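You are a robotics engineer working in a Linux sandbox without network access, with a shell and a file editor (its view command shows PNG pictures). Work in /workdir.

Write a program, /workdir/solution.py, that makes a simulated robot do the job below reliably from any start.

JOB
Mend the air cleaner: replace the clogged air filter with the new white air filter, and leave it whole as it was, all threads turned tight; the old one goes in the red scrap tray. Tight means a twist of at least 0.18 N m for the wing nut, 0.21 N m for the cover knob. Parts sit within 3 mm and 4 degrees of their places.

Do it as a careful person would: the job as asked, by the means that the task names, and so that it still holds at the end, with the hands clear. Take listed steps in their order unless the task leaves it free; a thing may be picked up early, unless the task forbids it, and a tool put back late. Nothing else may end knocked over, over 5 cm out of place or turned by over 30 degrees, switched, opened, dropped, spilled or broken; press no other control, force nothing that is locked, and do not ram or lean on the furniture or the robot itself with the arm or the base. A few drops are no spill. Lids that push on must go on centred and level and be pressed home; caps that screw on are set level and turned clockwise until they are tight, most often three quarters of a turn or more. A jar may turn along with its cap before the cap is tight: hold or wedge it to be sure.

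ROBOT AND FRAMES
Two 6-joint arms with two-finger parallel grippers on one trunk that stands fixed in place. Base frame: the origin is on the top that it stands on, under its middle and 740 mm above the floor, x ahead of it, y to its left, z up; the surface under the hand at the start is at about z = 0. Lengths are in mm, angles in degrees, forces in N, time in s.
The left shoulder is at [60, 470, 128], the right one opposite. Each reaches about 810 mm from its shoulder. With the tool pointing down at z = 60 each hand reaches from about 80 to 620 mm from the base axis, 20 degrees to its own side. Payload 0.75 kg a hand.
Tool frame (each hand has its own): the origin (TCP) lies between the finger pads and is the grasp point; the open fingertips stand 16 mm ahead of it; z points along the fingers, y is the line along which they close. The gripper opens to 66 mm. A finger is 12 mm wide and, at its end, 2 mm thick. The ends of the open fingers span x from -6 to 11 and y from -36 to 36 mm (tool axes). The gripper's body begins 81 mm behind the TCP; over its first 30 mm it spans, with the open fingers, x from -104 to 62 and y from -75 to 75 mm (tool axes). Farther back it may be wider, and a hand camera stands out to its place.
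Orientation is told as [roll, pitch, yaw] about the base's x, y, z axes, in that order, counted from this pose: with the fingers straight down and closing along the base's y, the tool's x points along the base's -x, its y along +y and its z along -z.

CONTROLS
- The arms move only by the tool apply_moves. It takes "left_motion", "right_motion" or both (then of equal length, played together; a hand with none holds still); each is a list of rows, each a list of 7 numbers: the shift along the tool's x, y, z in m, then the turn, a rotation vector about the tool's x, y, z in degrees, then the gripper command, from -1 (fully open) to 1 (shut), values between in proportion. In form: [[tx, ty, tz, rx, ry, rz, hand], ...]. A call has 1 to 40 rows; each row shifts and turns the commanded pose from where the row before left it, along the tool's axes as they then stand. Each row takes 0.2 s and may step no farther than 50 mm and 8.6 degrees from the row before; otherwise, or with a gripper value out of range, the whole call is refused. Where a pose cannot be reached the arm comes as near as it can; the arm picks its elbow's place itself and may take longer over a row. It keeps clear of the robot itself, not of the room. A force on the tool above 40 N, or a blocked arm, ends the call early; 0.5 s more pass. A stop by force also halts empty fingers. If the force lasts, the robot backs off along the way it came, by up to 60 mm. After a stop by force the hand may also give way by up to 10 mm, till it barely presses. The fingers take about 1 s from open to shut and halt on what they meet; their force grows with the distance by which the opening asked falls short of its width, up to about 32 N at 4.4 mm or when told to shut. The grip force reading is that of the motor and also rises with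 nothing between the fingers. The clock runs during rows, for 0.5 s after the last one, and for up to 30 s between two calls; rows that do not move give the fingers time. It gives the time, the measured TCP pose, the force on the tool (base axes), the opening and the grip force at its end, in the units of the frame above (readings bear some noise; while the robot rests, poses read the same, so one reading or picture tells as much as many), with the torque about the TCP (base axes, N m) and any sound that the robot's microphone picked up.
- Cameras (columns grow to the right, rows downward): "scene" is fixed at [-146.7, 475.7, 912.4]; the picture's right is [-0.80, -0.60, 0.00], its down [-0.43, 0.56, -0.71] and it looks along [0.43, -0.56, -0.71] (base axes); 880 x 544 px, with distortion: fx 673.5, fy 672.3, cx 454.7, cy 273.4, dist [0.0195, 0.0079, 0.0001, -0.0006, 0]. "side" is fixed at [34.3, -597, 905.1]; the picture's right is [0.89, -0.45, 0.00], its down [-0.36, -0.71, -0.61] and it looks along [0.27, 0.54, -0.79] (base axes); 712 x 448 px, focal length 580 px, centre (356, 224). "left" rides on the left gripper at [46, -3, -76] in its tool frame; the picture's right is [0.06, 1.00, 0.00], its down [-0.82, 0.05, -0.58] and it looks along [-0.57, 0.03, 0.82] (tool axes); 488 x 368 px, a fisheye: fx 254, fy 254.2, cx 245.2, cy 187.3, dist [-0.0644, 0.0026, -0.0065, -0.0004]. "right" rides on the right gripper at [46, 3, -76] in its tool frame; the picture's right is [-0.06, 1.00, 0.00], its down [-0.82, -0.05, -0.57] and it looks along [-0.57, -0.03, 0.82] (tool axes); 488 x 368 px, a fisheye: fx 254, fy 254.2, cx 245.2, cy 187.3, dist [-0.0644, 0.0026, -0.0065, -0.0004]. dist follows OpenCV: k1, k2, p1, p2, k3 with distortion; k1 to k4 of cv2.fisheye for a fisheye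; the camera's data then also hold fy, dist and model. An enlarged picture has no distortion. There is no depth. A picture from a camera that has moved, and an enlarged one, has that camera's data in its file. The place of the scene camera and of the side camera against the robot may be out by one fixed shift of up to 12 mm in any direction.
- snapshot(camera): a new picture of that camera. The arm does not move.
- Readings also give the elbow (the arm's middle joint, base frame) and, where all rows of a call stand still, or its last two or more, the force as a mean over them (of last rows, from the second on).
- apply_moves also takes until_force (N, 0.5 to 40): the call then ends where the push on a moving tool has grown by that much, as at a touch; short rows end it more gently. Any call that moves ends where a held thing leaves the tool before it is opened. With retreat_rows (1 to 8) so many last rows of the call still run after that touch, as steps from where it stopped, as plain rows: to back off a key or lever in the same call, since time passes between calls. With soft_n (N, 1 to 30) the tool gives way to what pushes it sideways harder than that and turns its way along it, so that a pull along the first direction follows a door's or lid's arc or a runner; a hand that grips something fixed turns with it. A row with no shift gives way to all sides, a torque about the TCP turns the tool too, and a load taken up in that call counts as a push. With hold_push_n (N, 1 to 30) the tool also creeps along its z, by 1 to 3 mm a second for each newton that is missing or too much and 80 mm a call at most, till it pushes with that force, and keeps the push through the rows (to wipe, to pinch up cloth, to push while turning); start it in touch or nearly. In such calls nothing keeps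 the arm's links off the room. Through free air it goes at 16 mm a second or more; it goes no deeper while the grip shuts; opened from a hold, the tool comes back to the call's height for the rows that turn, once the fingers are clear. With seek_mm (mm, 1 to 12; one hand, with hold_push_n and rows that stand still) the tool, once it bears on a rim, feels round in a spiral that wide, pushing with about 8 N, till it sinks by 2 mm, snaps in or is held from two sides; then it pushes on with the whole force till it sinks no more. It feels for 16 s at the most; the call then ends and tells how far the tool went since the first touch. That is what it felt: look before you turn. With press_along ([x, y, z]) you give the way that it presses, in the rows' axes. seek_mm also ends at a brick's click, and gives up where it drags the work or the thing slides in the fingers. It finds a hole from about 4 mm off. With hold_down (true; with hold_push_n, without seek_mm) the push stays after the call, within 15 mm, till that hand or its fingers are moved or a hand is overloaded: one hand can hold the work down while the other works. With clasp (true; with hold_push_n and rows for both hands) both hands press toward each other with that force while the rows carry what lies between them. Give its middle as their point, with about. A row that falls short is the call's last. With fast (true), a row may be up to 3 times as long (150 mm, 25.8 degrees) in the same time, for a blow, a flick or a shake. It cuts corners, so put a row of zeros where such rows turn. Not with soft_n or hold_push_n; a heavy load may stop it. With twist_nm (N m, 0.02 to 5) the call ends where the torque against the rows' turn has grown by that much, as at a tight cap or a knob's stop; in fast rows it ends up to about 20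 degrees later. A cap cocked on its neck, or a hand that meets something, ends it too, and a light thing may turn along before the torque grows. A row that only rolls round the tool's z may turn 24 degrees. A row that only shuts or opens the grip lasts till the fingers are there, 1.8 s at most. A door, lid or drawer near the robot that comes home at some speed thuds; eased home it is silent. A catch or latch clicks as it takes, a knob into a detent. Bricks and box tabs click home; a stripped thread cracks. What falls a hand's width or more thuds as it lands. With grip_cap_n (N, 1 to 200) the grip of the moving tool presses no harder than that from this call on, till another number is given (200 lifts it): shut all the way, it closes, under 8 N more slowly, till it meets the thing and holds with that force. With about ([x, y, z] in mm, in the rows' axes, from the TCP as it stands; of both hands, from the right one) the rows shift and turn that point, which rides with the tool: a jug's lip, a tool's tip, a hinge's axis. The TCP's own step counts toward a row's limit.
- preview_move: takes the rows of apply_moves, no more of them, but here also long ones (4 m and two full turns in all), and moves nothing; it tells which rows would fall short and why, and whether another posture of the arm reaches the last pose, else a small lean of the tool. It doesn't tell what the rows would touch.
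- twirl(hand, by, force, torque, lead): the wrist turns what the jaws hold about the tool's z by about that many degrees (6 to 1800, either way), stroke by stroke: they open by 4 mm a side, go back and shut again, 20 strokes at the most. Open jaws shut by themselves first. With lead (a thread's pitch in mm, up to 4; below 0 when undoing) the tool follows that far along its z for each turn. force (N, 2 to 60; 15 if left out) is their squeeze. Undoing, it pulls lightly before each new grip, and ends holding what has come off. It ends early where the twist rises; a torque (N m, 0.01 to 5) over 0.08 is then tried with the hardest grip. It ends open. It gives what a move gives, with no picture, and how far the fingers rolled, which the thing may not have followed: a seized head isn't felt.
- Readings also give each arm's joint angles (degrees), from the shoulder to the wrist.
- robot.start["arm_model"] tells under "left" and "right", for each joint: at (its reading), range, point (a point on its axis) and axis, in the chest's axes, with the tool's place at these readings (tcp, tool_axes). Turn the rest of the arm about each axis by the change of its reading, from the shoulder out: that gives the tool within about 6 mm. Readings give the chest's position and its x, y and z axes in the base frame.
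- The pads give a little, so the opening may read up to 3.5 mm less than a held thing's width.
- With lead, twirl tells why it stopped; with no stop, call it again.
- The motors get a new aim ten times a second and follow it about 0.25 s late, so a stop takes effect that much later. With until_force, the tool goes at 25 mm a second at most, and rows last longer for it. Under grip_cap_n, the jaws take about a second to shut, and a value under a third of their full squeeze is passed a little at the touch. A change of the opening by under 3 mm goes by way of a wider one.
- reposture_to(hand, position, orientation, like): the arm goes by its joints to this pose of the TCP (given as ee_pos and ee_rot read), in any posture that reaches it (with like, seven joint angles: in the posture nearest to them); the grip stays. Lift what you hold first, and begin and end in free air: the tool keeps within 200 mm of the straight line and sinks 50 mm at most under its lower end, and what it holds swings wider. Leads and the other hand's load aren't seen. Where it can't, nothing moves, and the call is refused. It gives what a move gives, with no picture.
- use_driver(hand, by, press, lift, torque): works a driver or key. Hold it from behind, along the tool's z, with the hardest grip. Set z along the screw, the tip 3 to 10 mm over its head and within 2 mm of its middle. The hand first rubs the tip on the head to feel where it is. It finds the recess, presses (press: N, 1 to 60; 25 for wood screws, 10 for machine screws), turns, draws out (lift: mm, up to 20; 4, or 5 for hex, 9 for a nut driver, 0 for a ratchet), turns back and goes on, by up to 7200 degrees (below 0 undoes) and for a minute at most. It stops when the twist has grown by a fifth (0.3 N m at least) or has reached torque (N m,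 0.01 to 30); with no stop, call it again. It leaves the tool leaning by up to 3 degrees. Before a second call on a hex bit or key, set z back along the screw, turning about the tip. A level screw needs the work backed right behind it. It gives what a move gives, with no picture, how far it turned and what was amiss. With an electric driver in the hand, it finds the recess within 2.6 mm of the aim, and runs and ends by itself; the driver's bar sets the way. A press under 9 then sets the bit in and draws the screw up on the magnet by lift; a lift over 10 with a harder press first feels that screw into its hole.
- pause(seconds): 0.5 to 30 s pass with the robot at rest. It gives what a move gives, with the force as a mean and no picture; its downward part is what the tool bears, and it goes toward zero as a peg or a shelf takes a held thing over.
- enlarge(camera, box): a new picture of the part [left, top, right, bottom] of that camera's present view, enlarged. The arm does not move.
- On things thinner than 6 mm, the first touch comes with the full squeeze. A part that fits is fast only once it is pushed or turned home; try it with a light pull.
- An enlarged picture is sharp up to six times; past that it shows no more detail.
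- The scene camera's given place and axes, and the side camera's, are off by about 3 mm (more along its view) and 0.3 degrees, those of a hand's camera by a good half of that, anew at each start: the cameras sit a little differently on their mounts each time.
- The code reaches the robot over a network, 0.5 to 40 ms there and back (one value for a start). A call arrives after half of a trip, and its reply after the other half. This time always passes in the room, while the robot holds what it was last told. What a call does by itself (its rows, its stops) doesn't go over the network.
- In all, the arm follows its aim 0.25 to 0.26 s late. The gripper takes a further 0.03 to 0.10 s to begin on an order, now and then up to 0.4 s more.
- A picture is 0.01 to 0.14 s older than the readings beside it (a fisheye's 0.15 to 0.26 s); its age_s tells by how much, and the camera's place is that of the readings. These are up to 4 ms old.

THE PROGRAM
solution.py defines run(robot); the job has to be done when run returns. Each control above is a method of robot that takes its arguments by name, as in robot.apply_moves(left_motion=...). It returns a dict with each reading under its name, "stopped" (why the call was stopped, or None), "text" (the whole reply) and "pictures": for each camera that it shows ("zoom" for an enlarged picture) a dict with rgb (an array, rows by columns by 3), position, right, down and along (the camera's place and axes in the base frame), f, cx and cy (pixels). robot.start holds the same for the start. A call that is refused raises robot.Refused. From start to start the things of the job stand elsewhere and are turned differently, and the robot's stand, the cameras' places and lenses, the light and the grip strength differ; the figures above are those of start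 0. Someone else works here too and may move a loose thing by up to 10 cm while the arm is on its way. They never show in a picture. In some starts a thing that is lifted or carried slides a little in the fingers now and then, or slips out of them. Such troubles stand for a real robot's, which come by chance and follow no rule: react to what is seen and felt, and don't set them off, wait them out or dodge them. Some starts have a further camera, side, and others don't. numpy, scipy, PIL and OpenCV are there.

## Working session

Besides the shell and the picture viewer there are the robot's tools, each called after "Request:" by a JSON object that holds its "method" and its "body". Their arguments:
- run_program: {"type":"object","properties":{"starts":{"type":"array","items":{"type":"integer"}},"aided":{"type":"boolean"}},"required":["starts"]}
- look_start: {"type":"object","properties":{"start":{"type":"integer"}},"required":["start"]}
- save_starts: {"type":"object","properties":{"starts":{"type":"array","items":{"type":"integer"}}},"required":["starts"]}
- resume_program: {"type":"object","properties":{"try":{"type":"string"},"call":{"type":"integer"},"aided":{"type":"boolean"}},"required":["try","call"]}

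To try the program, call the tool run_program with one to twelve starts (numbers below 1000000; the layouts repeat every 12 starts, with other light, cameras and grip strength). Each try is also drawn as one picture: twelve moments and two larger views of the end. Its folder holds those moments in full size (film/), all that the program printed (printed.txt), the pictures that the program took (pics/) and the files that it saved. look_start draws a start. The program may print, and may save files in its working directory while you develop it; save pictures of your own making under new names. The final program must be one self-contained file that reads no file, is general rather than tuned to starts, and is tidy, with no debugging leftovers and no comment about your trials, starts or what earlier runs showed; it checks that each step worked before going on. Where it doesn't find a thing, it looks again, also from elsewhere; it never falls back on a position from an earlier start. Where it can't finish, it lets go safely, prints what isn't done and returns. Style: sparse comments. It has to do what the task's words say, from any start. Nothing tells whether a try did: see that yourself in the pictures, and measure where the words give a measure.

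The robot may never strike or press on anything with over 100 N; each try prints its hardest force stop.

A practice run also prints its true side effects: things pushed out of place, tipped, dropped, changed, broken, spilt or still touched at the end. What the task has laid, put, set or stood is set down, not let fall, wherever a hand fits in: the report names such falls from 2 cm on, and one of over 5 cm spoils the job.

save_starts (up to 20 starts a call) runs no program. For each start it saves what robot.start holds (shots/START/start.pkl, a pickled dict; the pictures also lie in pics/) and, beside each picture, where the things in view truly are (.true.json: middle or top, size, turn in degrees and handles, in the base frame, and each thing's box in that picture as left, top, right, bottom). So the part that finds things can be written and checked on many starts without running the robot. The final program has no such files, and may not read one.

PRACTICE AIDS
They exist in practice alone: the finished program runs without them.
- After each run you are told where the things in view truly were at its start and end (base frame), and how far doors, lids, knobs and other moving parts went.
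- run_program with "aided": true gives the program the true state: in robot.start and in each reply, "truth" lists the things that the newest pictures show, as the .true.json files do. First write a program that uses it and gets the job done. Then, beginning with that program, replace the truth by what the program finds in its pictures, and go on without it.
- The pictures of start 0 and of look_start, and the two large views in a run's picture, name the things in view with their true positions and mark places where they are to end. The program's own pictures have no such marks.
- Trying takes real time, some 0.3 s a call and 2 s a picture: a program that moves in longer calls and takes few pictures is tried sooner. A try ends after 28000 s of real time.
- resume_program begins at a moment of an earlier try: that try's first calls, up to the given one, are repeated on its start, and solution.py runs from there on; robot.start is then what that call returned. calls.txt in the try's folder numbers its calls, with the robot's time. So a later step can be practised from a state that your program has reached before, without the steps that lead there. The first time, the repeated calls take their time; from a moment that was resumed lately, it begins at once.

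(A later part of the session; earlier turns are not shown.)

```bash
cd /workdir && ls && wc -l src/*.py && cat src/e_job.py
```

```text
__pycache__
an1.py
ba.py
build.py
devtail.py
dv.py
e1.py
ed.py
ex_noside.py
ex_noside_full.py
ex_t.py
lg.sh
lib.py
mont.py
obs.pkl
p50.py
pics
rect.py
runs
shots
solution.py
src
src_013
src_017
src_019
src_022
src_025
src_028
src_031
src_039
start0
sv.py
t1.py
t10.py
t11.py
t12.py
t13.py
t14.py
t15.py
t16.py
t17.py
t18.py
t19.py
t2.py
t20.py
t21.py
t22.py
t23.py
t24.py
t25.py
t26.py
t27.py
t28.py
t29.py
t3.py
t30.py
t31.py
t32.py
t33.py
t34.py
t35.py
t36.pkl
t36.py
t37.py
t38.py
t39.py
t4.py
t40.py
t41.py
t42.py
t43.py
t44.py
t45.py
t46.py
t47.py
t48.py
t49.py
t5.py
t50.py
t51.py
t52.py
t53.py
t6.py
t7.py
t8.py
t9.py
trk.py
x10.py
x11.py
x12.py
x13.py
x14.py
x15.py
  103 src/a_geom.py
   92 src/b_models.py
  184 src/c_vision.py
   52 src/c_zmap.py
  216 src/d_hand.py
  657 src/e_job.py
 1304 total

# ---------------------------------------------------------------- the job

@dataclass(eq=False)
class Posture:
    """A way in which a part rests, and how it is then gripped."""
    shape: list
    hold: float = 0             # height of the TCP above its foot
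    width: float = 0            # between the fingers
    clear: float = OPEN         # opening of the fingers that clears it
    period: float = 0           # angle after which it is gripped alike; 0 if round
    play: float = 0             # angle by which it may lie turned between the fingers
    aside: float = 0            # how far the grip lies off its axis
    white: bool = None          # tells the two filters apart
    toppled: np.ndarray = None  # where the upright frame has come to lie

    @property
    def height(self):
        return max(points[:, 2].max() for points, _ in self.shape)

    @property
    def radius(self):
        return max(norm(points[:, :2]).max() for points, _ in self.shape)

    def yaws(self, step):
        return np.arange(0, self.period or 1, step)

    def match(self, view, guess, slack, reach=16):
        frame, quality, _ = fit(view, self.shape, guess, slack, reach)
        plausible = self.toppled is None or frame[2, 3] > -8
        if self.white is not None:
            top = view.pick(view.image, view.project(carry(frame, revolve((21, self.height)))))
            plausible &= self.white == (np.median(top) > 0.73 * np.percentile(view.image[::4, ::4], 75))
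        return Match(frame, quality, self) if plausible else Match(guess, 0.0, self)


@dataclass(eq=False)
class Part:
    """A thing of the job. It takes its shape and grip from its present posture."""
    name: str
    upright: Posture
    others: tuple = ()          # the postures in which a fall may leave it
    seat: float = 0             # height of its foot in the cleaner
    entry: float = STUD_TIP     # height of its foot when its hole begins to guide it
    bore: float = 0             # height of that hole above its foot
    pitch: float = 0
    thread: float = 0           # how far it rises before its thread lets go
    torque: float = 0           # what the wrist must read when it is tight, friction included
    frame: np.ndarray = None
    posture: Posture = None
    doubts: tuple = ()          # after a fall, postures that are less likely or in which a grip has failed

    def __post_init__(self):
        self.posture = self.posture or self.upright

    def __getattr__(self, name):
        return getattr(self.posture, name)

    def candidates(self, view, area, step, wanted=None, keep=4):
        return [(rank, guess, posture) for posture in ((self.upright, *self.others) if self.doubts else [self.posture])
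                for rank, guess in enumerate(scan(view, posture.shape, area, step, posture.yaws(15), wanted, keep))]


BENCH = ((-60, -600), (600, 600))
WORK_RANGE = 565.0
# Below this height a loose thing may be in the way.
TALLEST = 100.0
# The middle of the fingers lies this far from the TCP along the tool's x.
PAD = 2.0
MEETING_POINT = (300.0, 0.0, 380.0)


class Job:
    def __init__(self, robot):
        self.robot = robot
        self.hands = [Hand(robot, side) for side in ("left", "right")]
        laid_new = Posture(LAID_NEW_FILTER, hold=32, width=53, period=180, toppled=FILTER_LAID)
        laid_old = replace(laid_new, shape=LAID_OLD_FILTER)
        upturned_plate = Posture(UPTURNED_PLATE, hold=21, width=56, toppled=PLATE_UPTURNED)
        laid_cover = Posture(LAID_COVER, hold=45, width=51, period=360, toppled=COVER_LAID)
        upturned_cover = Posture(UPTURNED_COVER, hold=85, width=2.5, clear=26, aside=38.7, toppled=COVER_UPTURNED)
        self.new = Part("new filter", Posture(NEW_FILTER, hold=44, width=54, white=True), (laid_new,),
                        seat=72, entry=82)
        self.old = Part("clogged filter", Posture(OLD_FILTER, hold=44, width=54, white=False), (laid_old,), seat=72)
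        self.plate = Part("filter plate", Posture(PLATE, hold=19.5, width=22, clear=40), (upturned_plate,), seat=122)
        self.nut = Part("wing nut", Posture(NUT, hold=21, width=15, clear=46, period=180, play=25),
                        seat=135, pitch=1.25, thread=7.5, torque=0.33)
        self.cover = Part("cover", Posture(COVER, hold=90, width=51), (laid_cover, upturned_cover),
                          seat=72, entry=87.5, bore=85)
        self.knob = Part("cover knob", Posture(KNOB, hold=22, width=28, clear=44, period=60),
                         seat=160, pitch=1.0, thread=7.0, torque=0.37)
        self.tray = Part("scrap tray", Posture(TRAY, period=180))
        fittings = [self.plate, self.nut, self.cover, self.knob]
        self.mounted = [self.old, *fittings]
        self.todo = [*((self.remove, part) for part in fittings[::-1]), (self.scrap, self.old),
                     *((self.install, part) for part in (self.new, *fittings)), (self.recheck, self.old)]
        self.relief = Relief()
        self.cleaner = self.worker = self.fallen = None

    # ---- finding things

    def overviews(self):
        """Pictures of the bench, each with a way to make views: from the fixed cameras, then from the hands."""
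        for camera in ("scene", "side"):
            if camera in self.robot.start["pictures"]:
                picture = self.robot.snapshot(camera=camera)["pictures"][camera]
                gains = white_balance(picture["rgb"])
                yield camera, picture, lambda shot: View(shot, gains, camera_pose(shot))
        for swing_in, reach in ((65, 330), (30, 260), (95, 280)):
            for hand in self.hands:
                yaw = -swing_in * np.sign(hand.shoulder[1])
                self.travel(hand, upright(hand.shoulder * [1, 1, 0], yaw) @ pose((reach, 0, 320), DOWN))
                hand.rest()
                yield hand.side, self.robot.snapshot(camera=hand.side)["pictures"][hand.side], hand.view

    def masked(self, view, part):
        """The view, with the other parts hidden so that they are not taken for this one."""
        if part.frame is not None:
            view.hide(placed(BASE[1:], self.cleaner))
            others = [other for other in self.loose() if apart(other.frame, part.frame) > other.radius]
            for other in others + self.mounted:
                if other is not self.tray:
                    view.hide(placed(other.shape, other.frame))
        return view

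    def has_room(self, part, frame):
        return self.cleaner is None or apart(frame, self.cleaner) > part.upright.radius

    def search(self, part, step, wanted=None):
        """Where on the bench a part rests. Any other place is preferred to the one where it was missed."""
        slack, found = (10, 10, 3, 0.5, 0.5, 8), []
        for camera, picture, make_view in self.overviews():
            view = self.masked(make_view(picture), part)
            ranked = [(rank, posture.match(view, guess, slack, 8))
                      for rank, guess, posture in part.candidates(view, BENCH, step, wanted, 6)]
            for _, (guess, _, posture) in sorted(ranked, key=lambda item: 0.04 * item[0] - item[1].quality)[:3]:
                pixels = view.project(carry(guess, np.vstack([points for points, _ in posture.shape])))
                middle, half = (pixels.min(0) + pixels.max(0)) / 2, np.ptp(pixels, axis=0).max() * 0.6 + 35
                box = np.clip([middle - half, middle + half], 0, view.size).astype(int).ravel().tolist()
                zoom = make_view(self.robot.enlarge(camera=camera, box=box)["pictures"]["zoom"])
                frame, quality, _ = posture.match(zoom, guess, slack, 4 * zoom.focal[0] / view.focal[0])
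                if quality > (FAIR if posture is part.upright else GOOD) and self.has_room(part, frame):
                    found.append(Match(upright(frame[:3, 3] * [1, 1, 0], bearing(frame[:3, 0])), quality, posture))
                    if part.frame is None or apart(frame, part.frame) > 25:
                        return found[-1]
        if found:
            return found[0]
        raise Failure(f"the {part.name} was not found")

    def find(self, part):
        colour = RED if part in (self.tray, self.cover) else None
        part.frame, _, part.posture = self.search(part, np.clip(part.radius / 8, 2.5, 9), colour)

    def assembly(self, unsure=None):
        shape = list(BASE)
        for part in self.mounted:
            if part not in self.in_hand():
                frame = upright(UP * part.seat) if part.frame is None else inverse(self.cleaner) @ part.frame
                shape += placed(blank(part.shape) if part is unsure else part.shape, frame)
        return shape if self.knob in self.mounted else shape + STUD

    def observe(self, hand, unsure=None):
        if hand.part:
            # A held part hides much of the cleaner, so the match keeps close to what the empty hand saw.
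            hand.error = hand.error_when_empty
        view, shape, slack = hand.look(), self.assembly(unsure), (3, 3, 3, 1, 1, 1)
        match = fit(view, shape, self.cleaner, slack, 6 if hand.part else 12)
        if match.quality < 0.88:
            guesses = [shifted(self.cleaner, offset) for offset in block((-5, 0, 5), (-5, 0, 5), [0])]
            match = prefer(match, best_fit(view, shape, guesses, slack, 12))
        if match.quality < GOOD and not hand.part:
            eye = pose(view.frame[:3, 3])
            guesses = [eye @ pose(rotation=turn(tilt)) @ inverse(eye) @ self.cleaner
                       for tilt in block(range(-9, 10, 3), range(-9, 10, 3), [0])]
            match = best_fit(view, shape, [match.frame, *guesses], (15, 15, 10, 4, 4, 6), 20)
        if match.quality >= FAIR:
            hand.correct(view, self.cleaner @ inverse(match.frame))
        elif not hand.part:
            raise Mishap("the cleaner was not recognised")
        return view

    def inspect(self, hand, part):
        """Measures the topmost part on the stud. Returns how well it was seen."""
        view = self.observe(hand, unsure=part)
        if part is not self.knob:
            stud = revolve((3, part.frame[2, 3] + 0.6 * part.height), (3, STUD_TIP))
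            view.hide(placed([Piece(stud, None)], self.cleaner))
        slack = (1, 1, 3, 1, 1, 10) if part.pitch else (2, 2, 3, 2, 2, 10)
        match = fit(view, part.shape, part.frame, slack, 12)
        if match.quality < SURE:
            guesses = [self.on_stud(part.seat + gap, yaw) for gap in (0, 4, 8) for yaw in part.yaws(15)]
            match = best([match, best_fit(view, part.shape, guesses, slack)])
        if match.quality < FAIR or match.frame[2, 3] < part.seat - 3:
            return 0.0
        part.frame = match.frame
        return match.quality

    def gap(self, hand, part):
        if self.inspect(hand, part) < FAIR:
            raise Mishap(f"the {part.name} was not seen on the stud")
        return part.frame[2, 3] - part.seat

    def spot(self, view, part, span):
        slack = (8, 8, 4, 2, 2, 10)
        match = part.match(view, part.frame, slack)
        if match.quality < SURE or part.doubts:
            area = part.frame[:2, 3] + [[-span], [span]]
            candidates = part.candidates(view, area, np.clip(part.upright.radius / 9, 2, 7))
            matches = [posture.match(view, guess, slack)
                       for _, guess, posture in [(0, match.frame, match.posture), *candidates]]
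            match = max(matches, key=lambda match: match.quality - 0.12 * part.doubts.count(match.posture))
        return match

    def sight(self, hand, part):
        lowest = max(part.hold, part.height + 16) + (hand.part.hold if hand.part else 0) + 20
        for _ in range(3):
            for height, span in ((lowest + part.radius / 2, 40), (lowest + 130, 125)):
                if hand.distance(part.frame[:3, 3]) > WORK_RANGE + 25:
                    raise Mishap(f"the {part.name} is out of the {hand.side} hand's reach")
                self.travel(hand, shifted(self.grip_on_bench(hand, part), UP * (height - part.hold)))
                match = self.spot(self.masked(hand.look(), part), part, span)
                if match.quality > GOOD and self.has_room(part, match.frame):
                    moved = apart(match.frame, part.frame)
                    part.frame, _, part.posture = match
                    if span < 100 and moved < 30:
                        return
                    break
            else:
                self.retreat(hand)
                self.find(part)
        raise Mishap(f"the {part.name} was not seen from near")

    def in_tray(self, part):
        hand = self.reaching(self.worker, self.tray)
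        self.sight(hand, self.tray)
        self.sight(self.reaching(hand, part), part)
        return (np.abs(inverse(self.tray.frame) @ part.frame)[:3, 3] < (40, 55, 14)).all()

    def survey(self):
        for camera in ("scene", "side"):
            picture = self.robot.start["pictures"].get(camera)
            if picture:
                self.relief.carve(View(picture, white_balance(picture["rgb"]), camera_pose(picture)))
        self.cleaner = self.search(Part("air cleaner", Posture(self.assembly(), period=360)), 7, RED).frame
        for part in self.mounted:
            part.frame = self.cleaner @ upright(UP * part.seat)
        self.find(self.new)
        self.find(self.tray)
        self.worker = self.nearest(self.cleaner)
        self.calibrate(self.worker)

    def calibrate(self, hand):
        """Looks all round from over the cleaner, to learn where the hand truly is and where there is room."""
        for wrist in (0, -120, 120):
            self.travel(hand, self.over_cleaner(hand, 235, wrist))
            view, shape = self.observe(hand), self.assembly()
            # Which end of the base is the long one is hard to tell from afar.
            ends = [self.cleaner, self.cleaner @ upright((0, 0, 0), 180)]
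            self.cleaner = max(ends, key=lambda end: fit(view, shape, end, (3, 3, 3, 1, 1, 1), 12).quality)
            self.relief.carve(hand.view(self.robot.snapshot(camera=hand.side)["pictures"][hand.side]))

    # ---- getting about

    def nearest(self, frame):
        return min(self.hands, key=lambda hand: hand.distance(frame[:3, 3]))
< truncated lines 367-435 >
... crowding(self, hulls, without=None):
        return sum(weight * np.clip(self.heights(margin, without)(hulls) - hulls[..., 2], 0, 30).sum(-1)
                   for margin, weight in ((0, 4), (15, 1.5), (35, 0.5)))

    def roomiest(self, hand, tools, without=None):
        crowding = self.crowding(np.array([carry(tool, HAND_HULL) for tool in tools]), without)
        effort = [abs(hand.wrist_at(tool)) / 10 + 440 * (tilt_of(tool) > 12) for tool in tools]
        return tools[np.argmin(crowding + effort)]

    def grip_on_bench(self, hand, part):
        """The roomiest grip on a loose part. Outside the tray, the tool may lean away from something tall."""
        grips = self.grips(hand, part, part.frame)
        if part.toppled is None and apart(part.frame, self.tray.frame) > self.tray.radius:
            leans = [pose(8 * UP, turn((0, angle, 0))) @ pose(-8 * UP) for angle in (-20, 20)]
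            for play in {-part.play, 0, part.play}:
                frame = part.frame @ upright((0, 0, 0), play)
                grips += [grip @ lean for grip in self.grips(hand, part, frame) for lean in leans]
        return self.roomiest(hand, grips, part)

    def free_place(self, part, hands, near):
        places = block(np.arange(100, 490, 10), np.arange(-500, 510, 10), [0])
        for hand in hands:
            places = places[(hand.distance(places) > 220) & (hand.distance(places) < WORK_RANGE)]
        places = places[self.heights(part.radius + 5)(places) == 0]
        if not len(places):
            raise Failure(f"there is no room to set the {part.name} down")
        hulls = [carry(upright(UP * part.hold, yaw) @ pose(rotation=DOWN), HAND_HULL) for yaw in range(0, 360, 15)]
        reach = hands[0].distance(places)
        cost = norm(places - near) + 0.3 * reach + 2 * np.maximum(reach - 490, 0)
        cost += self.crowding(places[:, None, None] + hulls).min(1)
        cost += sum(120 * (self.heights(part.radius + margin)(places) > 0) for margin in (15, 25, 40))
        # The strip that both hands reach is kept free for passing parts over.
        cost += 150 * (self.other(hands[0]).distance(places) < WORK_RANGE + 50 + 1.5 * part.height)
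        return places[np.argmin(cost)]

    # ---- handling parts

    def grip(self, hand, part, target):
        if hand.pose[2, 3] > target[2, 3] + 5:
            above = target @ pose(-UP * (part.height + 22 - part.hold))
            hand.opening = part.clear
            hand.turn_to(above)
            hand.approach(above)
            hand.feel(target[2, 3] - hand.pose[2, 3], force=8, way=target[:3, 2])
            if hand.pose[2, 3] > target[2, 3] + 4:
                hand.rise(30)
                raise Mishap(f"the fingers did not get round the {part.name}")
        else:
            hand.turn_to(target)
            if norm(change_between(hand.pose, target) * [1, 1, 0.7, 0.5, 0.5, 0.1]) > 1.5:
                hand.approach(target, 0.9)
        if not hand.close_on(part):
            hand.rise(30)
            raise Mishap(f"the fingers missed the {part.name}")

    def pick_up(self, hand, part):
        hand.opening = OPEN
        self.sight(hand, part)
        if part.doubts:
            part.doubts += (part.posture,)
        if part.toppled is not None:
            self.turn_over(hand, part)
            self.sight(hand, part)
        self.grip(hand, part, self.grip_on_bench(hand, part))
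        part.doubts = ()
        hand.rise(20)

    def set_down(self, hand, place):
        part = hand.part
        options = [hand.tool_for(upright(place, yaw)) for yaw in range(0, 360, 15)]
        tool = self.roomiest(hand, [option for option in options if abs(hand.wrist_at(option)) < 150])
        yaw = bearing((tool @ hand.grasp)[:3, 0])
        self.travel(hand, shifted(tool, UP * 45))
        hand.look()
        hand.approach(hand.tool_for(upright(place + UP * 22, yaw)), 2.5)
        if not hand.feel(-50) or hand.held[2, 3] > place[2] + 14:
            self.relief.occupy(place, 30, 30)
            hand.rise(30)
            raise Mishap(f"the {part.name} did not come to stand")
        hand.release()
        hand.rise(part.height - part.hold + 45)

    def turn_over(self, giver, part):
        """Holds a toppled part out; the other hand takes it by its top and sets it down upright."""
        taker, side = self.other(giver), np.sign(giver.shoulder[1])
        self.grip(giver, part, self.grip_on_bench(giver, part))
        self.retreat(giver)
        facing = turn((side * norm(turn_vector(part.toppled[:3, :3])) / 2, 0, 0))
        giver.move(pose(MEETING_POINT, facing.T @ DOWN @ turn(90 * side * UP)))
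        ends = [giver.held @ upright((0, 0, 0), yaw) @ part.toppled for yaw in range(0, 360, part.period or 360)]
        held = max(ends, key=lambda end: end[:3, 2] @ facing[:, 2])
        frame = pose(held[:3, 3], swing(facing[:, 2], held[:3, 2]) @ facing)
        taker.opening, top = OPEN, part.upright.height
        for height in (top + 65, top + 32, top + 27):
            taker.approach(frame @ pose((PAD, 0, height), DOWN), 1.2)
            guesses = [frame @ pose(offset) for offset in block(range(-24, 25, 12), range(-24, 25, 12), [0])]
            frame, quality, _ = best_fit(taker.look(), part.upright.shape, guesses, (8, 8, 8, 5, 5, 1), 30)
            if quality < FAIR:
                raise Mishap(f"the {taker.side} hand did not see the {part.name}")
        depth = (inverse(frame) @ taker.pose)[2, 3] - part.upright.hold - 1.5
        taker.follow(line(taker.aim, taker.aim @ pose(depth * UP), 5), until_force=11)
        if not taker.close_on(replace(part, frame=frame, posture=part.upright)):
            raise Mishap(f"the {taker.side} hand missed the {part.name}")
        giver.release()
        taker.part, part.posture, part.doubts = part, part.upright, ()
        self.set_down(taker, self.free_place(part, [giver, taker], frame[:3, 3] * [1, 0, 0]))

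    def fetch(self, hand, part):
        """Gets a loose part into this hand; the other hand brings it over if it is out of reach."""
        helper = self.other(hand)
        if part not in self.in_hand() and hand.distance(part.frame[:3, 3]) > WORK_RANGE:
            self.pick_up(helper, part)
        if helper.part is part:
            self.set_down(helper, self.free_place(part, [hand, helper], part.frame[:3, 3] * [1, 0, 0]))
        if hand.part is not part:
            self.pick_up(hand, part)
        if hand.askew:
            self.set_down(hand, self.free_place(part, [hand], self.cleaner[:3, 3]))
            self.pick_up(hand, part)

    def grip_on_stud(self, hand, part, wrist):
        frame = part.frame
        if tilt_of(frame) < 6:
            centre = self.cleaner[:3, 3] if part.pitch else carry(frame, UP * part.hold)
            frame = upright([*centre[:2], frame[2, 3]], bearing(frame[:3, 0]))
        grips = self.grips(hand, part, frame)
        self.grip(hand, part, min(grips, key=lambda grip: abs(hand.wrist_at(grip) - wrist)))

    def undo(self, hand, part, turns):
        while turns > 0:
            self.grip_on_stud(hand, part, WRIST_SPAN)
            angle = WRIST_SPAN + hand.wrist
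            hand.roll(-angle, rise=angle / 360 * part.pitch)
            hand.release()
            self.gap(hand, part)
            turns -= (angle - part.play) / 360

    def take_off(self, part):
        hand = self.worker
        self.hover(hand, part)
        gap = self.gap(hand, part)
        if part.pitch:
            self.undo(hand, part, max(part.thread - max(gap, 0), 0) / part.pitch + 0.5)
        for force in (13, 17, 21):
            self.grip_on_stud(hand, part, hand.wrist_at(self.over_cleaner(hand, 0)))
            hand.rise(4)
            if not hand.feel(10, force):
                break
            hand.rise(-4)
            hand.release()
            self.gap(hand, part)
            self.undo(hand, part, 1 if part.pitch else 0)
        else:
            raise Mishap(f"the {part.name} does not come off")
        hand.rise(STUD_TIP + 18 - hand.held[2, 3])
        self.mounted.remove(part)

    def line_up(self, hand, target, tolerance):
        """Brings the held part to the target, till its hole is seen within tolerance of the target's axis."""
        for _ in range(4):
            hand.approach(hand.tool_for(target), 0.4)
            self.observe(hand)
            if hand.askew:
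                raise Mishap(f"the {hand.part.name} has turned in the fingers")
            if apart(hand.held @ pose(UP * hand.part.bore), target) < tolerance and tilt_of(hand.held) < 1.2:
                break

    def put_on(self, part):
        hand = self.worker
        yaw = bearing((self.over_cleaner(hand, 0) @ hand.grasp)[:3, 0])
        self.travel(hand, hand.tool_for(self.on_stud(STUD_TIP + 25, yaw)))
        self.observe(hand)
        if part.entry < STUD_TIP:
            self.line_up(hand, self.on_stud(STUD_TIP + 7, yaw), 2)
            if hand.feel(part.entry + 10 - STUD_TIP, force=11):
                hand.rise(15)
                raise Mishap(f"something is in the {part.name}'s way")
        rest = part.seat + part.thread
        for x, y in ((0, 0), (0, 0), (2, 0), (-2, 0), (0, 2), (0, -2)):
            target = shifted(self.on_stud(part.entry + 7, yaw), (x, y, 0))
            self.line_up(hand, target, 0.6)
            hand.feel(part.seat - part.entry - 19)
            if hand.held[2, 3] < rest + max((part.entry - rest) / 4, 2.5):
                hand.release()
                self.mounted.append(part)
                return
            hand.move(hand.tool_for(shifted(target, 5 * UP)))
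        raise Mishap(f"the {part.name} does not go onto the stud")

    def tighten(self, part):
        """Screws a part down. Returns the torque that it held, or 0 if it never came tight."""
        hand = self.worker
        turns = self.gap(hand, part) / part.pitch + 3
        while turns > 0:
            self.grip_on_stud(hand, part, -WRIST_SPAN)
            hand.rise(-2)
            angle = WRIST_SPAN - hand.wrist
            stopped = hand.roll(angle, rise=-angle / 360 * part.pitch, rate=10, twist_nm=part.torque - 0.05)
            torque = hand.twist_to(part.torque) if stopped else 0
            hand.release()
            if torque >= part.torque:
                return torque
            hand.rise(2)
            self.gap(hand, part)
            turns -= angle / 360
        return 0

    # ---- the steps; each goes on from whatever state a mishap has left

    def remove(self, part):
        hand = self.worker
        if part in self.mounted:
            self.take_off(part)
        if hand.part:
            self.set_down(hand, self.free_place(part, [hand], self.cleaner[:3, 3]))

    def scrap(self, part):
        if part in self.mounted:
            self.take_off(part)
        hand = self.reaching(self.worker, self.tray)
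        self.fetch(hand, part)
        self.sight(hand, self.tray)
        self.set_down(hand, self.tray.frame[:3, 3] + 4 * UP)
        if not self.in_tray(part):
            raise Mishap(f"the {part.name} is not in the tray")

    def recheck(self, part):
        """Someone may have moved the scrapped part in the meantime."""
        if part in self.in_hand() or not self.in_tray(part):
            self.scrap(part)

    def install(self, part):
        hand = self.worker
        if part in self.mounted:
            self.hover(hand, part)
        else:
            self.fetch(hand, part)
            self.put_on(part)
        torque = self.tighten(part) if part.pitch else 0
        hand.rise(30)
        self.hover(hand, part)
        off = np.hypot(self.gap(hand, part), apart(part.frame, self.cleaner))
        if torque < part.torque or off > 2.5 or tilt_of(part.frame) > 3:
            self.take_off(part)
            raise Mishap(f"the {part.name} did not sit right")
        print(f"{part.name}: {off:.1f} mm off its seat" + (f", tight at {torque:.2f} N m" if torque else ""))

    def recover(self):
        """Lets go of what is on the stud, and finds a part that has slipped out of the fingers."""
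        for hand in self.hands:
            part = hand.part
            if hand.slipped:
                hand.rest(1.0)
                hand.girth, hand.slipped = hand.width, False
                on_stud = apart(hand.pose, self.cleaner) < 15 and hand.pose[2, 3] < STUD_TIP + 16
                if hand.width < 2 or on_stud:
                    hand.release()
                    hand.rise(25)
                    self.fallen = hand, part
            elif part in self.mounted:
                hand.feel(part.seat - hand.held[2, 3] - 5)
                hand.release()
            elif part and part.toppled is not None:
                self.set_down(hand, self.free_place(part, [hand], self.cleaner[:3, 3]))
        if self.fallen:
            self.locate(*self.fallen)
            self.fallen = None

    def locate(self, hand, part):
        yaw = bearing(part.frame[:3, 0])
        below, part.posture = upright(part.frame[:3, 3] * [1, 1, 0], yaw), part.upright
        if apart(below, self.cleaner) < 25:
            part.frame = self.on_stud(part.seat + 10, yaw)
            self.mounted = [*(other for other in self.mounted if other is not part), part]
            self.hover(hand, part)
            if self.inspect(hand, part) > GOOD:
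                return
            self.mounted.remove(part)
        part.frame, part.doubts = below, part.others
        if apart(below, self.cleaner) < 130:
            self.retreat(hand)
            self.find(part)
        self.sight(self.reaching(hand, part), part)

    def persist(self, step, *args):
        for _ in range(6):
            try:
                self.recover()
                return step(*args)
            except Mishap as mishap:
                print(f"Trying again: {mishap}")
        raise Failure("too many tries went wrong")

    def mend(self):
        if self.worker is None:
            self.persist(self.survey)
        while self.todo:
            self.persist(*self.todo[0])
            del self.todo[0]

    def withdraw(self):
        for hand in self.hands:
            with suppress(Failure, Mishap, self.robot.Refused):
                if hand.part and not hand.slipped and hand.part not in self.mounted:
                    self.set_down(hand, self.free_place(hand.part, [hand], hand.pose[:3, 3]))
            with suppress(Mishap, self.robot.Refused):
                if hand.part and not hand.slipped:
                    hand.feel(-hand.held[2, 3] - 10)
            with suppress(Mishap, self.robot.Refused):
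                if hand.part:
                    hand.release()
        for hand in self.hands:
            with suppress(Mishap, self.robot.Refused):
                self.retreat(hand)


def run(robot):
    job = Job(robot)
    try:
        job.mend()
    except Exception as failure:
        print(f"Stopped: {failure}.")
        print("Not done:", ", ".join(f"{step.__name__} the {part.name}" for step, part in job.todo))
    job.withdraw()
```

```bash
cd /workdir && sed -n 245,330p src/e_job.py; cat src/a_geom.py src/b_models.py
```

```text
        for part in self.mounted:
            part.frame = self.cleaner @ upright(UP * part.seat)
        self.find(self.new)
        self.find(self.tray)
        self.worker = self.nearest(self.cleaner)
        self.calibrate(self.worker)

    def calibrate(self, hand):
        """Looks all round from over the cleaner, to learn where the hand truly is and where there is room."""
        for wrist in (0, -120, 120):
            self.travel(hand, self.over_cleaner(hand, 235, wrist))
            view, shape = self.observe(hand), self.assembly()
            # Which end of the base is the long one is hard to tell from afar.
            ends = [self.cleaner, self.cleaner @ upright((0, 0, 0), 180)]
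            self.cleaner = max(ends, key=lambda end: fit(view, shape, end, (3, 3, 3, 1, 1, 1), 12).quality)
            self.relief.carve(hand.view(self.robot.snapshot(camera=hand.side)["pictures"][hand.side]))

    # ---- getting about

    def nearest(self, frame):
        return min(self.hands, key=lambda hand: hand.distance(frame[:3, 3]))

    def other(self, hand):
        return self.hands[hand is self.hands[0]]

    def reaching(self, hand, part):
        return hand if hand.distance(part.frame[:3, 3]) <= WORK_RANGE else self.nearest(part.frame)

    def in_hand(self):
        return [hand.part for hand in self.hands]

    def loose(self):
        parts = (self.tray, self.new, self.old, self.plate, self.nut, self.cover, self.knob)
        return [part for part in parts if part.frame is not None and part not in self.mounted + self.in_hand()]

    def heights(self, margin, without=None):
        shapes = [placed(part.shape, part.frame) for part in self.loose() if part is not without]
        if self.cleaner is not None:
            shapes.append(placed(self.assembly(), self.cleaner))
        return self.relief.heights(sum(shapes, []), margin)

    def travel(self, hand, target):
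        if target is not hand.home and apart(self.other(hand).pose, self.other(hand).home) > 40:
            self.retreat(self.other(hand))
        if tilt_of(hand.pose) > 35 and hand.pose[2, 3] > MEETING_POINT[2] - 60:
            hand.follow(line(hand.aim, hand.aim @ pose(-60 * UP), 10))
            hand.move(hand.home)
        start, end = hand.pose[:3, 3], target[:3, 3]
        foot = -hand.part.hold if hand.part else -16
        underside = revolve((0, foot), (20, foot), (40, foot), (60, 15), (80, 45), (100, 81), (128, 81), n=24)
        swept = np.linspace(start, end, 40)[:, None] * [1, 1, 0] + underside
        touch = (self.heights(10)(swept) - underside[:, 2]).max(1)
        if apart(hand.pose, target) > 25 or abs(hand.wrist_at(target) - hand.wrist) > 30:
            level = np.clip(touch.max() + 20, TALLEST - foot, 300)
            if start[2] < level - 3:
                hand.move(shifted(hand.pose, UP * (level - start[2])))
            above = shifted(target, UP * max(0, max(level, start[2] - 60) - end[2]))
            hand.turn_to(above)
            hand.move(above)
            hand.lag = change_between(hand.reading, hand.aim)
        unsure = min(max(TALLEST - foot, touch[-1] + 5), hand.pose[2, 3]) - end[2]
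        hand.move(shifted(target, UP * max(unsure, 0)))
        if unsure > 0 and hand.feel(-unsure, force=11):
            self.relief.occupy(end, 40, TALLEST)
            hand.rise(40)
            raise Mishap(f"something is in the {hand.side} hand's way")

    def retreat(self, hand):
        self.travel(hand, hand.home)

    def on_stud(self, height, yaw=0.0):
        return upright(self.cleaner[:3, 3] + UP * height, yaw)

    def over_cleaner(self, hand, height, wrist=None):
        """A tool pose on the stud's axis, by default with the camera where it sees most of the base."""
        heading = bearing(self.cleaner[:3, 3] - hand.shoulder)
        if wrist is None:
            wrist = np.clip(wrap(heading - bearing(self.cleaner[:3, 1])), -110, 110)
        return self.on_stud(height, heading - wrist) @ pose(rotation=DOWN)

    def hover(self, hand, part):
        hand.opening = OPEN
        self.travel(hand, self.over_cleaner(hand, max(part.frame[2, 3] + part.height + 40, STUD_TIP + 25)))

    def grips(self, hand, part, frame):
        options = [frame @ upright(UP * part.hold, yaw) @ pose((PAD, part.aside, 0), DOWN)
"""Replace the filter of the air cleaner.

The hand cameras are matched against models of the cleaner and its parts. That tells where a hand truly is and
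how a part sits in it, so each part can be brought onto the stud although the arm readings are off.
Lengths are in mm, angles in degrees, poses are 4 x 4 matrices.
"""
from collections import namedtuple
from contextlib import suppress
from dataclasses import dataclass, replace

import cv2
import numpy as np
from scipy.ndimage import gaussian_filter1d
from scipy.spatial.transform import Rotation

UP = np.array([0.0, 0.0, 1.0])
DOWN = np.diag([-1.0, 1.0, -1.0])


class Failure(Exception):
    """The job cannot go on."""


class Mishap(Exception):
    """A step went wrong and can be tried again."""


# ---------------------------------------------------------------- geometry

def norm(v):
    return np.linalg.norm(v, axis=-1)


def unit(v):
    return v / (norm(v)[..., None] + 1e-12)


def wrap(angle, period=360.0):
    return (angle + period / 2) % period - period / 2


def turn(vector):
    return Rotation.from_rotvec(vector, degrees=True).as_matrix()


def turn_vector(matrix):
    return Rotation.from_matrix(matrix).as_rotvec(degrees=True)


def swing(a, b):
    axis = np.cross(a, b)
    return turn(unit(axis) * np.degrees(np.arctan2(norm(axis), a @ b)))


def bearing(v):
    return np.degrees(np.arctan2(v[1], v[0]))


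def pose(position=(0, 0, 0), rotation=np.eye(3)):
    out = np.eye(4)
    out[:3, :3], out[:3, 3] = rotation, position
    return out


def upright(position, yaw=0.0):
    return pose(position, turn(UP * yaw))


def shifted(frame, shift):
    return pose(frame[:3, 3] + shift, frame[:3, :3])


def inverse(frame):
    return pose(-frame[:3, :3].T @ frame[:3, 3], frame[:3, :3].T)


def carry(frame, points):
    return np.asarray(points, float) @ frame[:3, :3].T + frame[:3, 3]


def apart(a, b):
    return norm((a - b)[:2, 3])


def tilt_of(frame):
    return np.degrees(np.arccos(min(1.0, abs(frame[2, 2]))))


def nudged(frame, change):
    """The frame shifted, and turned about its own origin, by a change given in the base's axes."""
    return pose(frame[:3, 3] + change[:3], turn(change[3:]) @ frame[:3, :3])


def change_between(start, end):
    return np.r_[end[:3, 3] - start[:3, 3], turn_vector(end[:3, :3] @ start[:3, :3].T)]


def line(start, end, step=30.0):
    change = change_between(start, end)
    count = int(max(norm(change[:3]) / step, norm(change[3:]) / 7)) + 1
    return [nudged(start, change * (k + 1) / count) for k in range(count)]


# ---------------------------------------------------------------- models

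# Colour of a surface against its surroundings, as weights of red, green and blue.
ANY = np.zeros(3)
LIGHT = np.full(3, 1 / 3)
DARK = -LIGHT
RED = np.array([0.7, -0.7, 0.0])
ORANGE = np.array([0.7, 0.0, -0.7])
BRASS = np.array([0.3, 0.5, -0.8])

# A shape is a list of convex pieces. Later pieces hide earlier ones, and one without colour only hides.
# Brass pieces make one body, with no edges between them, and so do red ones.
Piece = namedtuple("Piece", "points colour")


def revolve(*profile, n=60):
    angle = np.arange(n) * 2 * np.pi / n
    return np.vstack([np.c_[r * np.cos(angle), r * np.sin(angle), np.full(n, z)] for r, z in profile])


def block(xs, ys, zs):
    return np.array([(x, y, z) for x in xs for y in ys for z in zs], float)


def lobed(*profile):
    points = revolve(*profile, n=72)
    points[:, :2] *= 1 + 0.08 * np.cos(6 * np.arctan2(points[:, 1:2], points[:, :1]))
    return points


def wing(sign):
    outline = ((7, 2.4), (15.2, 4.6), (16.2, 6), (17.7, 15.4), (17.1, 17.3), (16, 17.9), (11.4, 17.9), (6, 10))
    return np.array([(sign * x, y, z) for y in (-1.85, 1.85) for x, z in outline])


def capped(colour):
    """A filter that is known by one side of its end caps."""
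    rims = [revolve((27, z), (27, z + 3.7), n=54).reshape(2, -1, 3) for z in (0, 46.3)]
    arcs = [Piece(rim[:, first:first + 7].reshape(-1, 3), colour) for rim in rims for first in (18, 24, 30)]
    return [Piece(revolve((27, 0), (27, 50)), None), *arcs]


def fingers(width):
    outline = ((8, 0, 17), (-1.2, 0, 17), (-14, 0, -58), (13, 0, -58), (9, 3, 17), (17, 45, -25), (-14, 45, -58))
    return [Piece(np.array([(x, sign * (width / 2 + y), z) for x, y, z in outline]), None) for sign in (-1, 1)]


def fingertips(width):
    outline = ((8, 17), (-1.2, 17), (-6.3, -15), (8, -15))
    faces = [Piece(np.array([(x, y, z) for x, z in outline]), DARK) for y in (-width / 2, width / 2)]
    return faces + fingers(width + 3)


def placed(shape, frame):
    return [Piece(carry(frame, points), colour) for points, colour in shape]


def blank(shape):
    return [Piece(points, None) for points, _ in shape]


STUD_TIP = 172.5
BASE = [Piece(block((-50, 50), (-120, 70), (0, 6)), ORANGE),
        Piece(block((-38, 38), (-105, -92), (6, 65)), None),
        Piece(block((-29, 29), (-93, 0), (20, 58)), None),
        Piece(revolve((45, 68), (45, 78)), DARK), Piece(revolve((42, 78)), DARK)]
STUD = [Piece(revolve((3, 160), (3, 171.5), (1.9, STUD_TIP), n=20), ANY), Piece(revolve((1.9, STUD_TIP)), ANY)]
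FILTER_BODY = [Piece(revolve((27, 0), (27, 2)), ANY), Piece(revolve((25, 3), (25, 47)), None)]
OLD_FILTER = FILTER_BODY + [Piece(revolve((27, 48), (27, 50)), ANY), Piece(revolve((15.3, 50)), ANY)]
NEW_FILTER = FILTER_BODY + [Piece(revolve((27, 48), (27, 50)), LIGHT), Piece(revolve((15.3, 50)), DARK)]
PLATE = [Piece(revolve((28, 0), (28, 2)), ANY), Piece(revolve((11, 2), (11, 13)), ANY),
         Piece(revolve((11, 13)), ANY), Piece(revolve((4.5, 13)), ANY)]
NUT = [Piece(revolve((7.8, 0), (6.9, 10.1)), BRASS), Piece(revolve((4.2, 10.1)), -BRASS),
       Piece(wing(1), BRASS), Piece(wing(-1), BRASS)]
COVER = [Piece(revolve((39.9, 0), (39.9, 64), (36.5, 68)), RED), Piece(revolve((39.9, 64)), ANY),
         Piece(revolve((26, 67.5), (26, 86.7), (24.5, 88)), ANY), Piece(revolve((4, 88)), DARK)]
KNOB = [Piece(lobed((14.9, 8.6), (14.8, 18.3), (12.7, 21)), ANY), Piece(revolve((6.25, 21)), ORANGE),
        Piece(revolve((3.2, 21)), DARK)]
TRAY = [Piece(np.vstack([revolve((8, 0), (12, 35), n=24) + at for at in block((-47, 47), (-62, 62), [0])]), RED)]

# Toppled parts: where the upright frame comes to lie, and what is seen of them.
FILTER_LAID = pose((-25, 0, 27), turn((0, 90, 0)))
LAID_OLD_FILTER, LAID_NEW_FILTER = (placed(capped(colour), FILTER_LAID) for colour in (ANY, LIGHT))
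PLATE_UPTURNED = pose(13 * UP, DOWN)
UPTURNED_PLATE = [Piece(revolve((28, 11), (28, 13)), ANY), Piece(revolve((5.5, 13)), DARK)]
COVER_BODY = [Piece(revolve((39.6, 0), (39.6, 64), (36.5, 68)), RED), Piece(COVER[2].points, RED)]
COVER_LAID = pose((-81, 0, 39.9), turn((0, 90, 0)))
LAID_COVER = placed(COVER_BODY, COVER_LAID)
COVER_UPTURNED = pose(88 * UP, DOWN)
UPTURNED_COVER = placed([*COVER_BODY, Piece(revolve((37.2, 0)), DARK)], COVER_UPTURNED)
```

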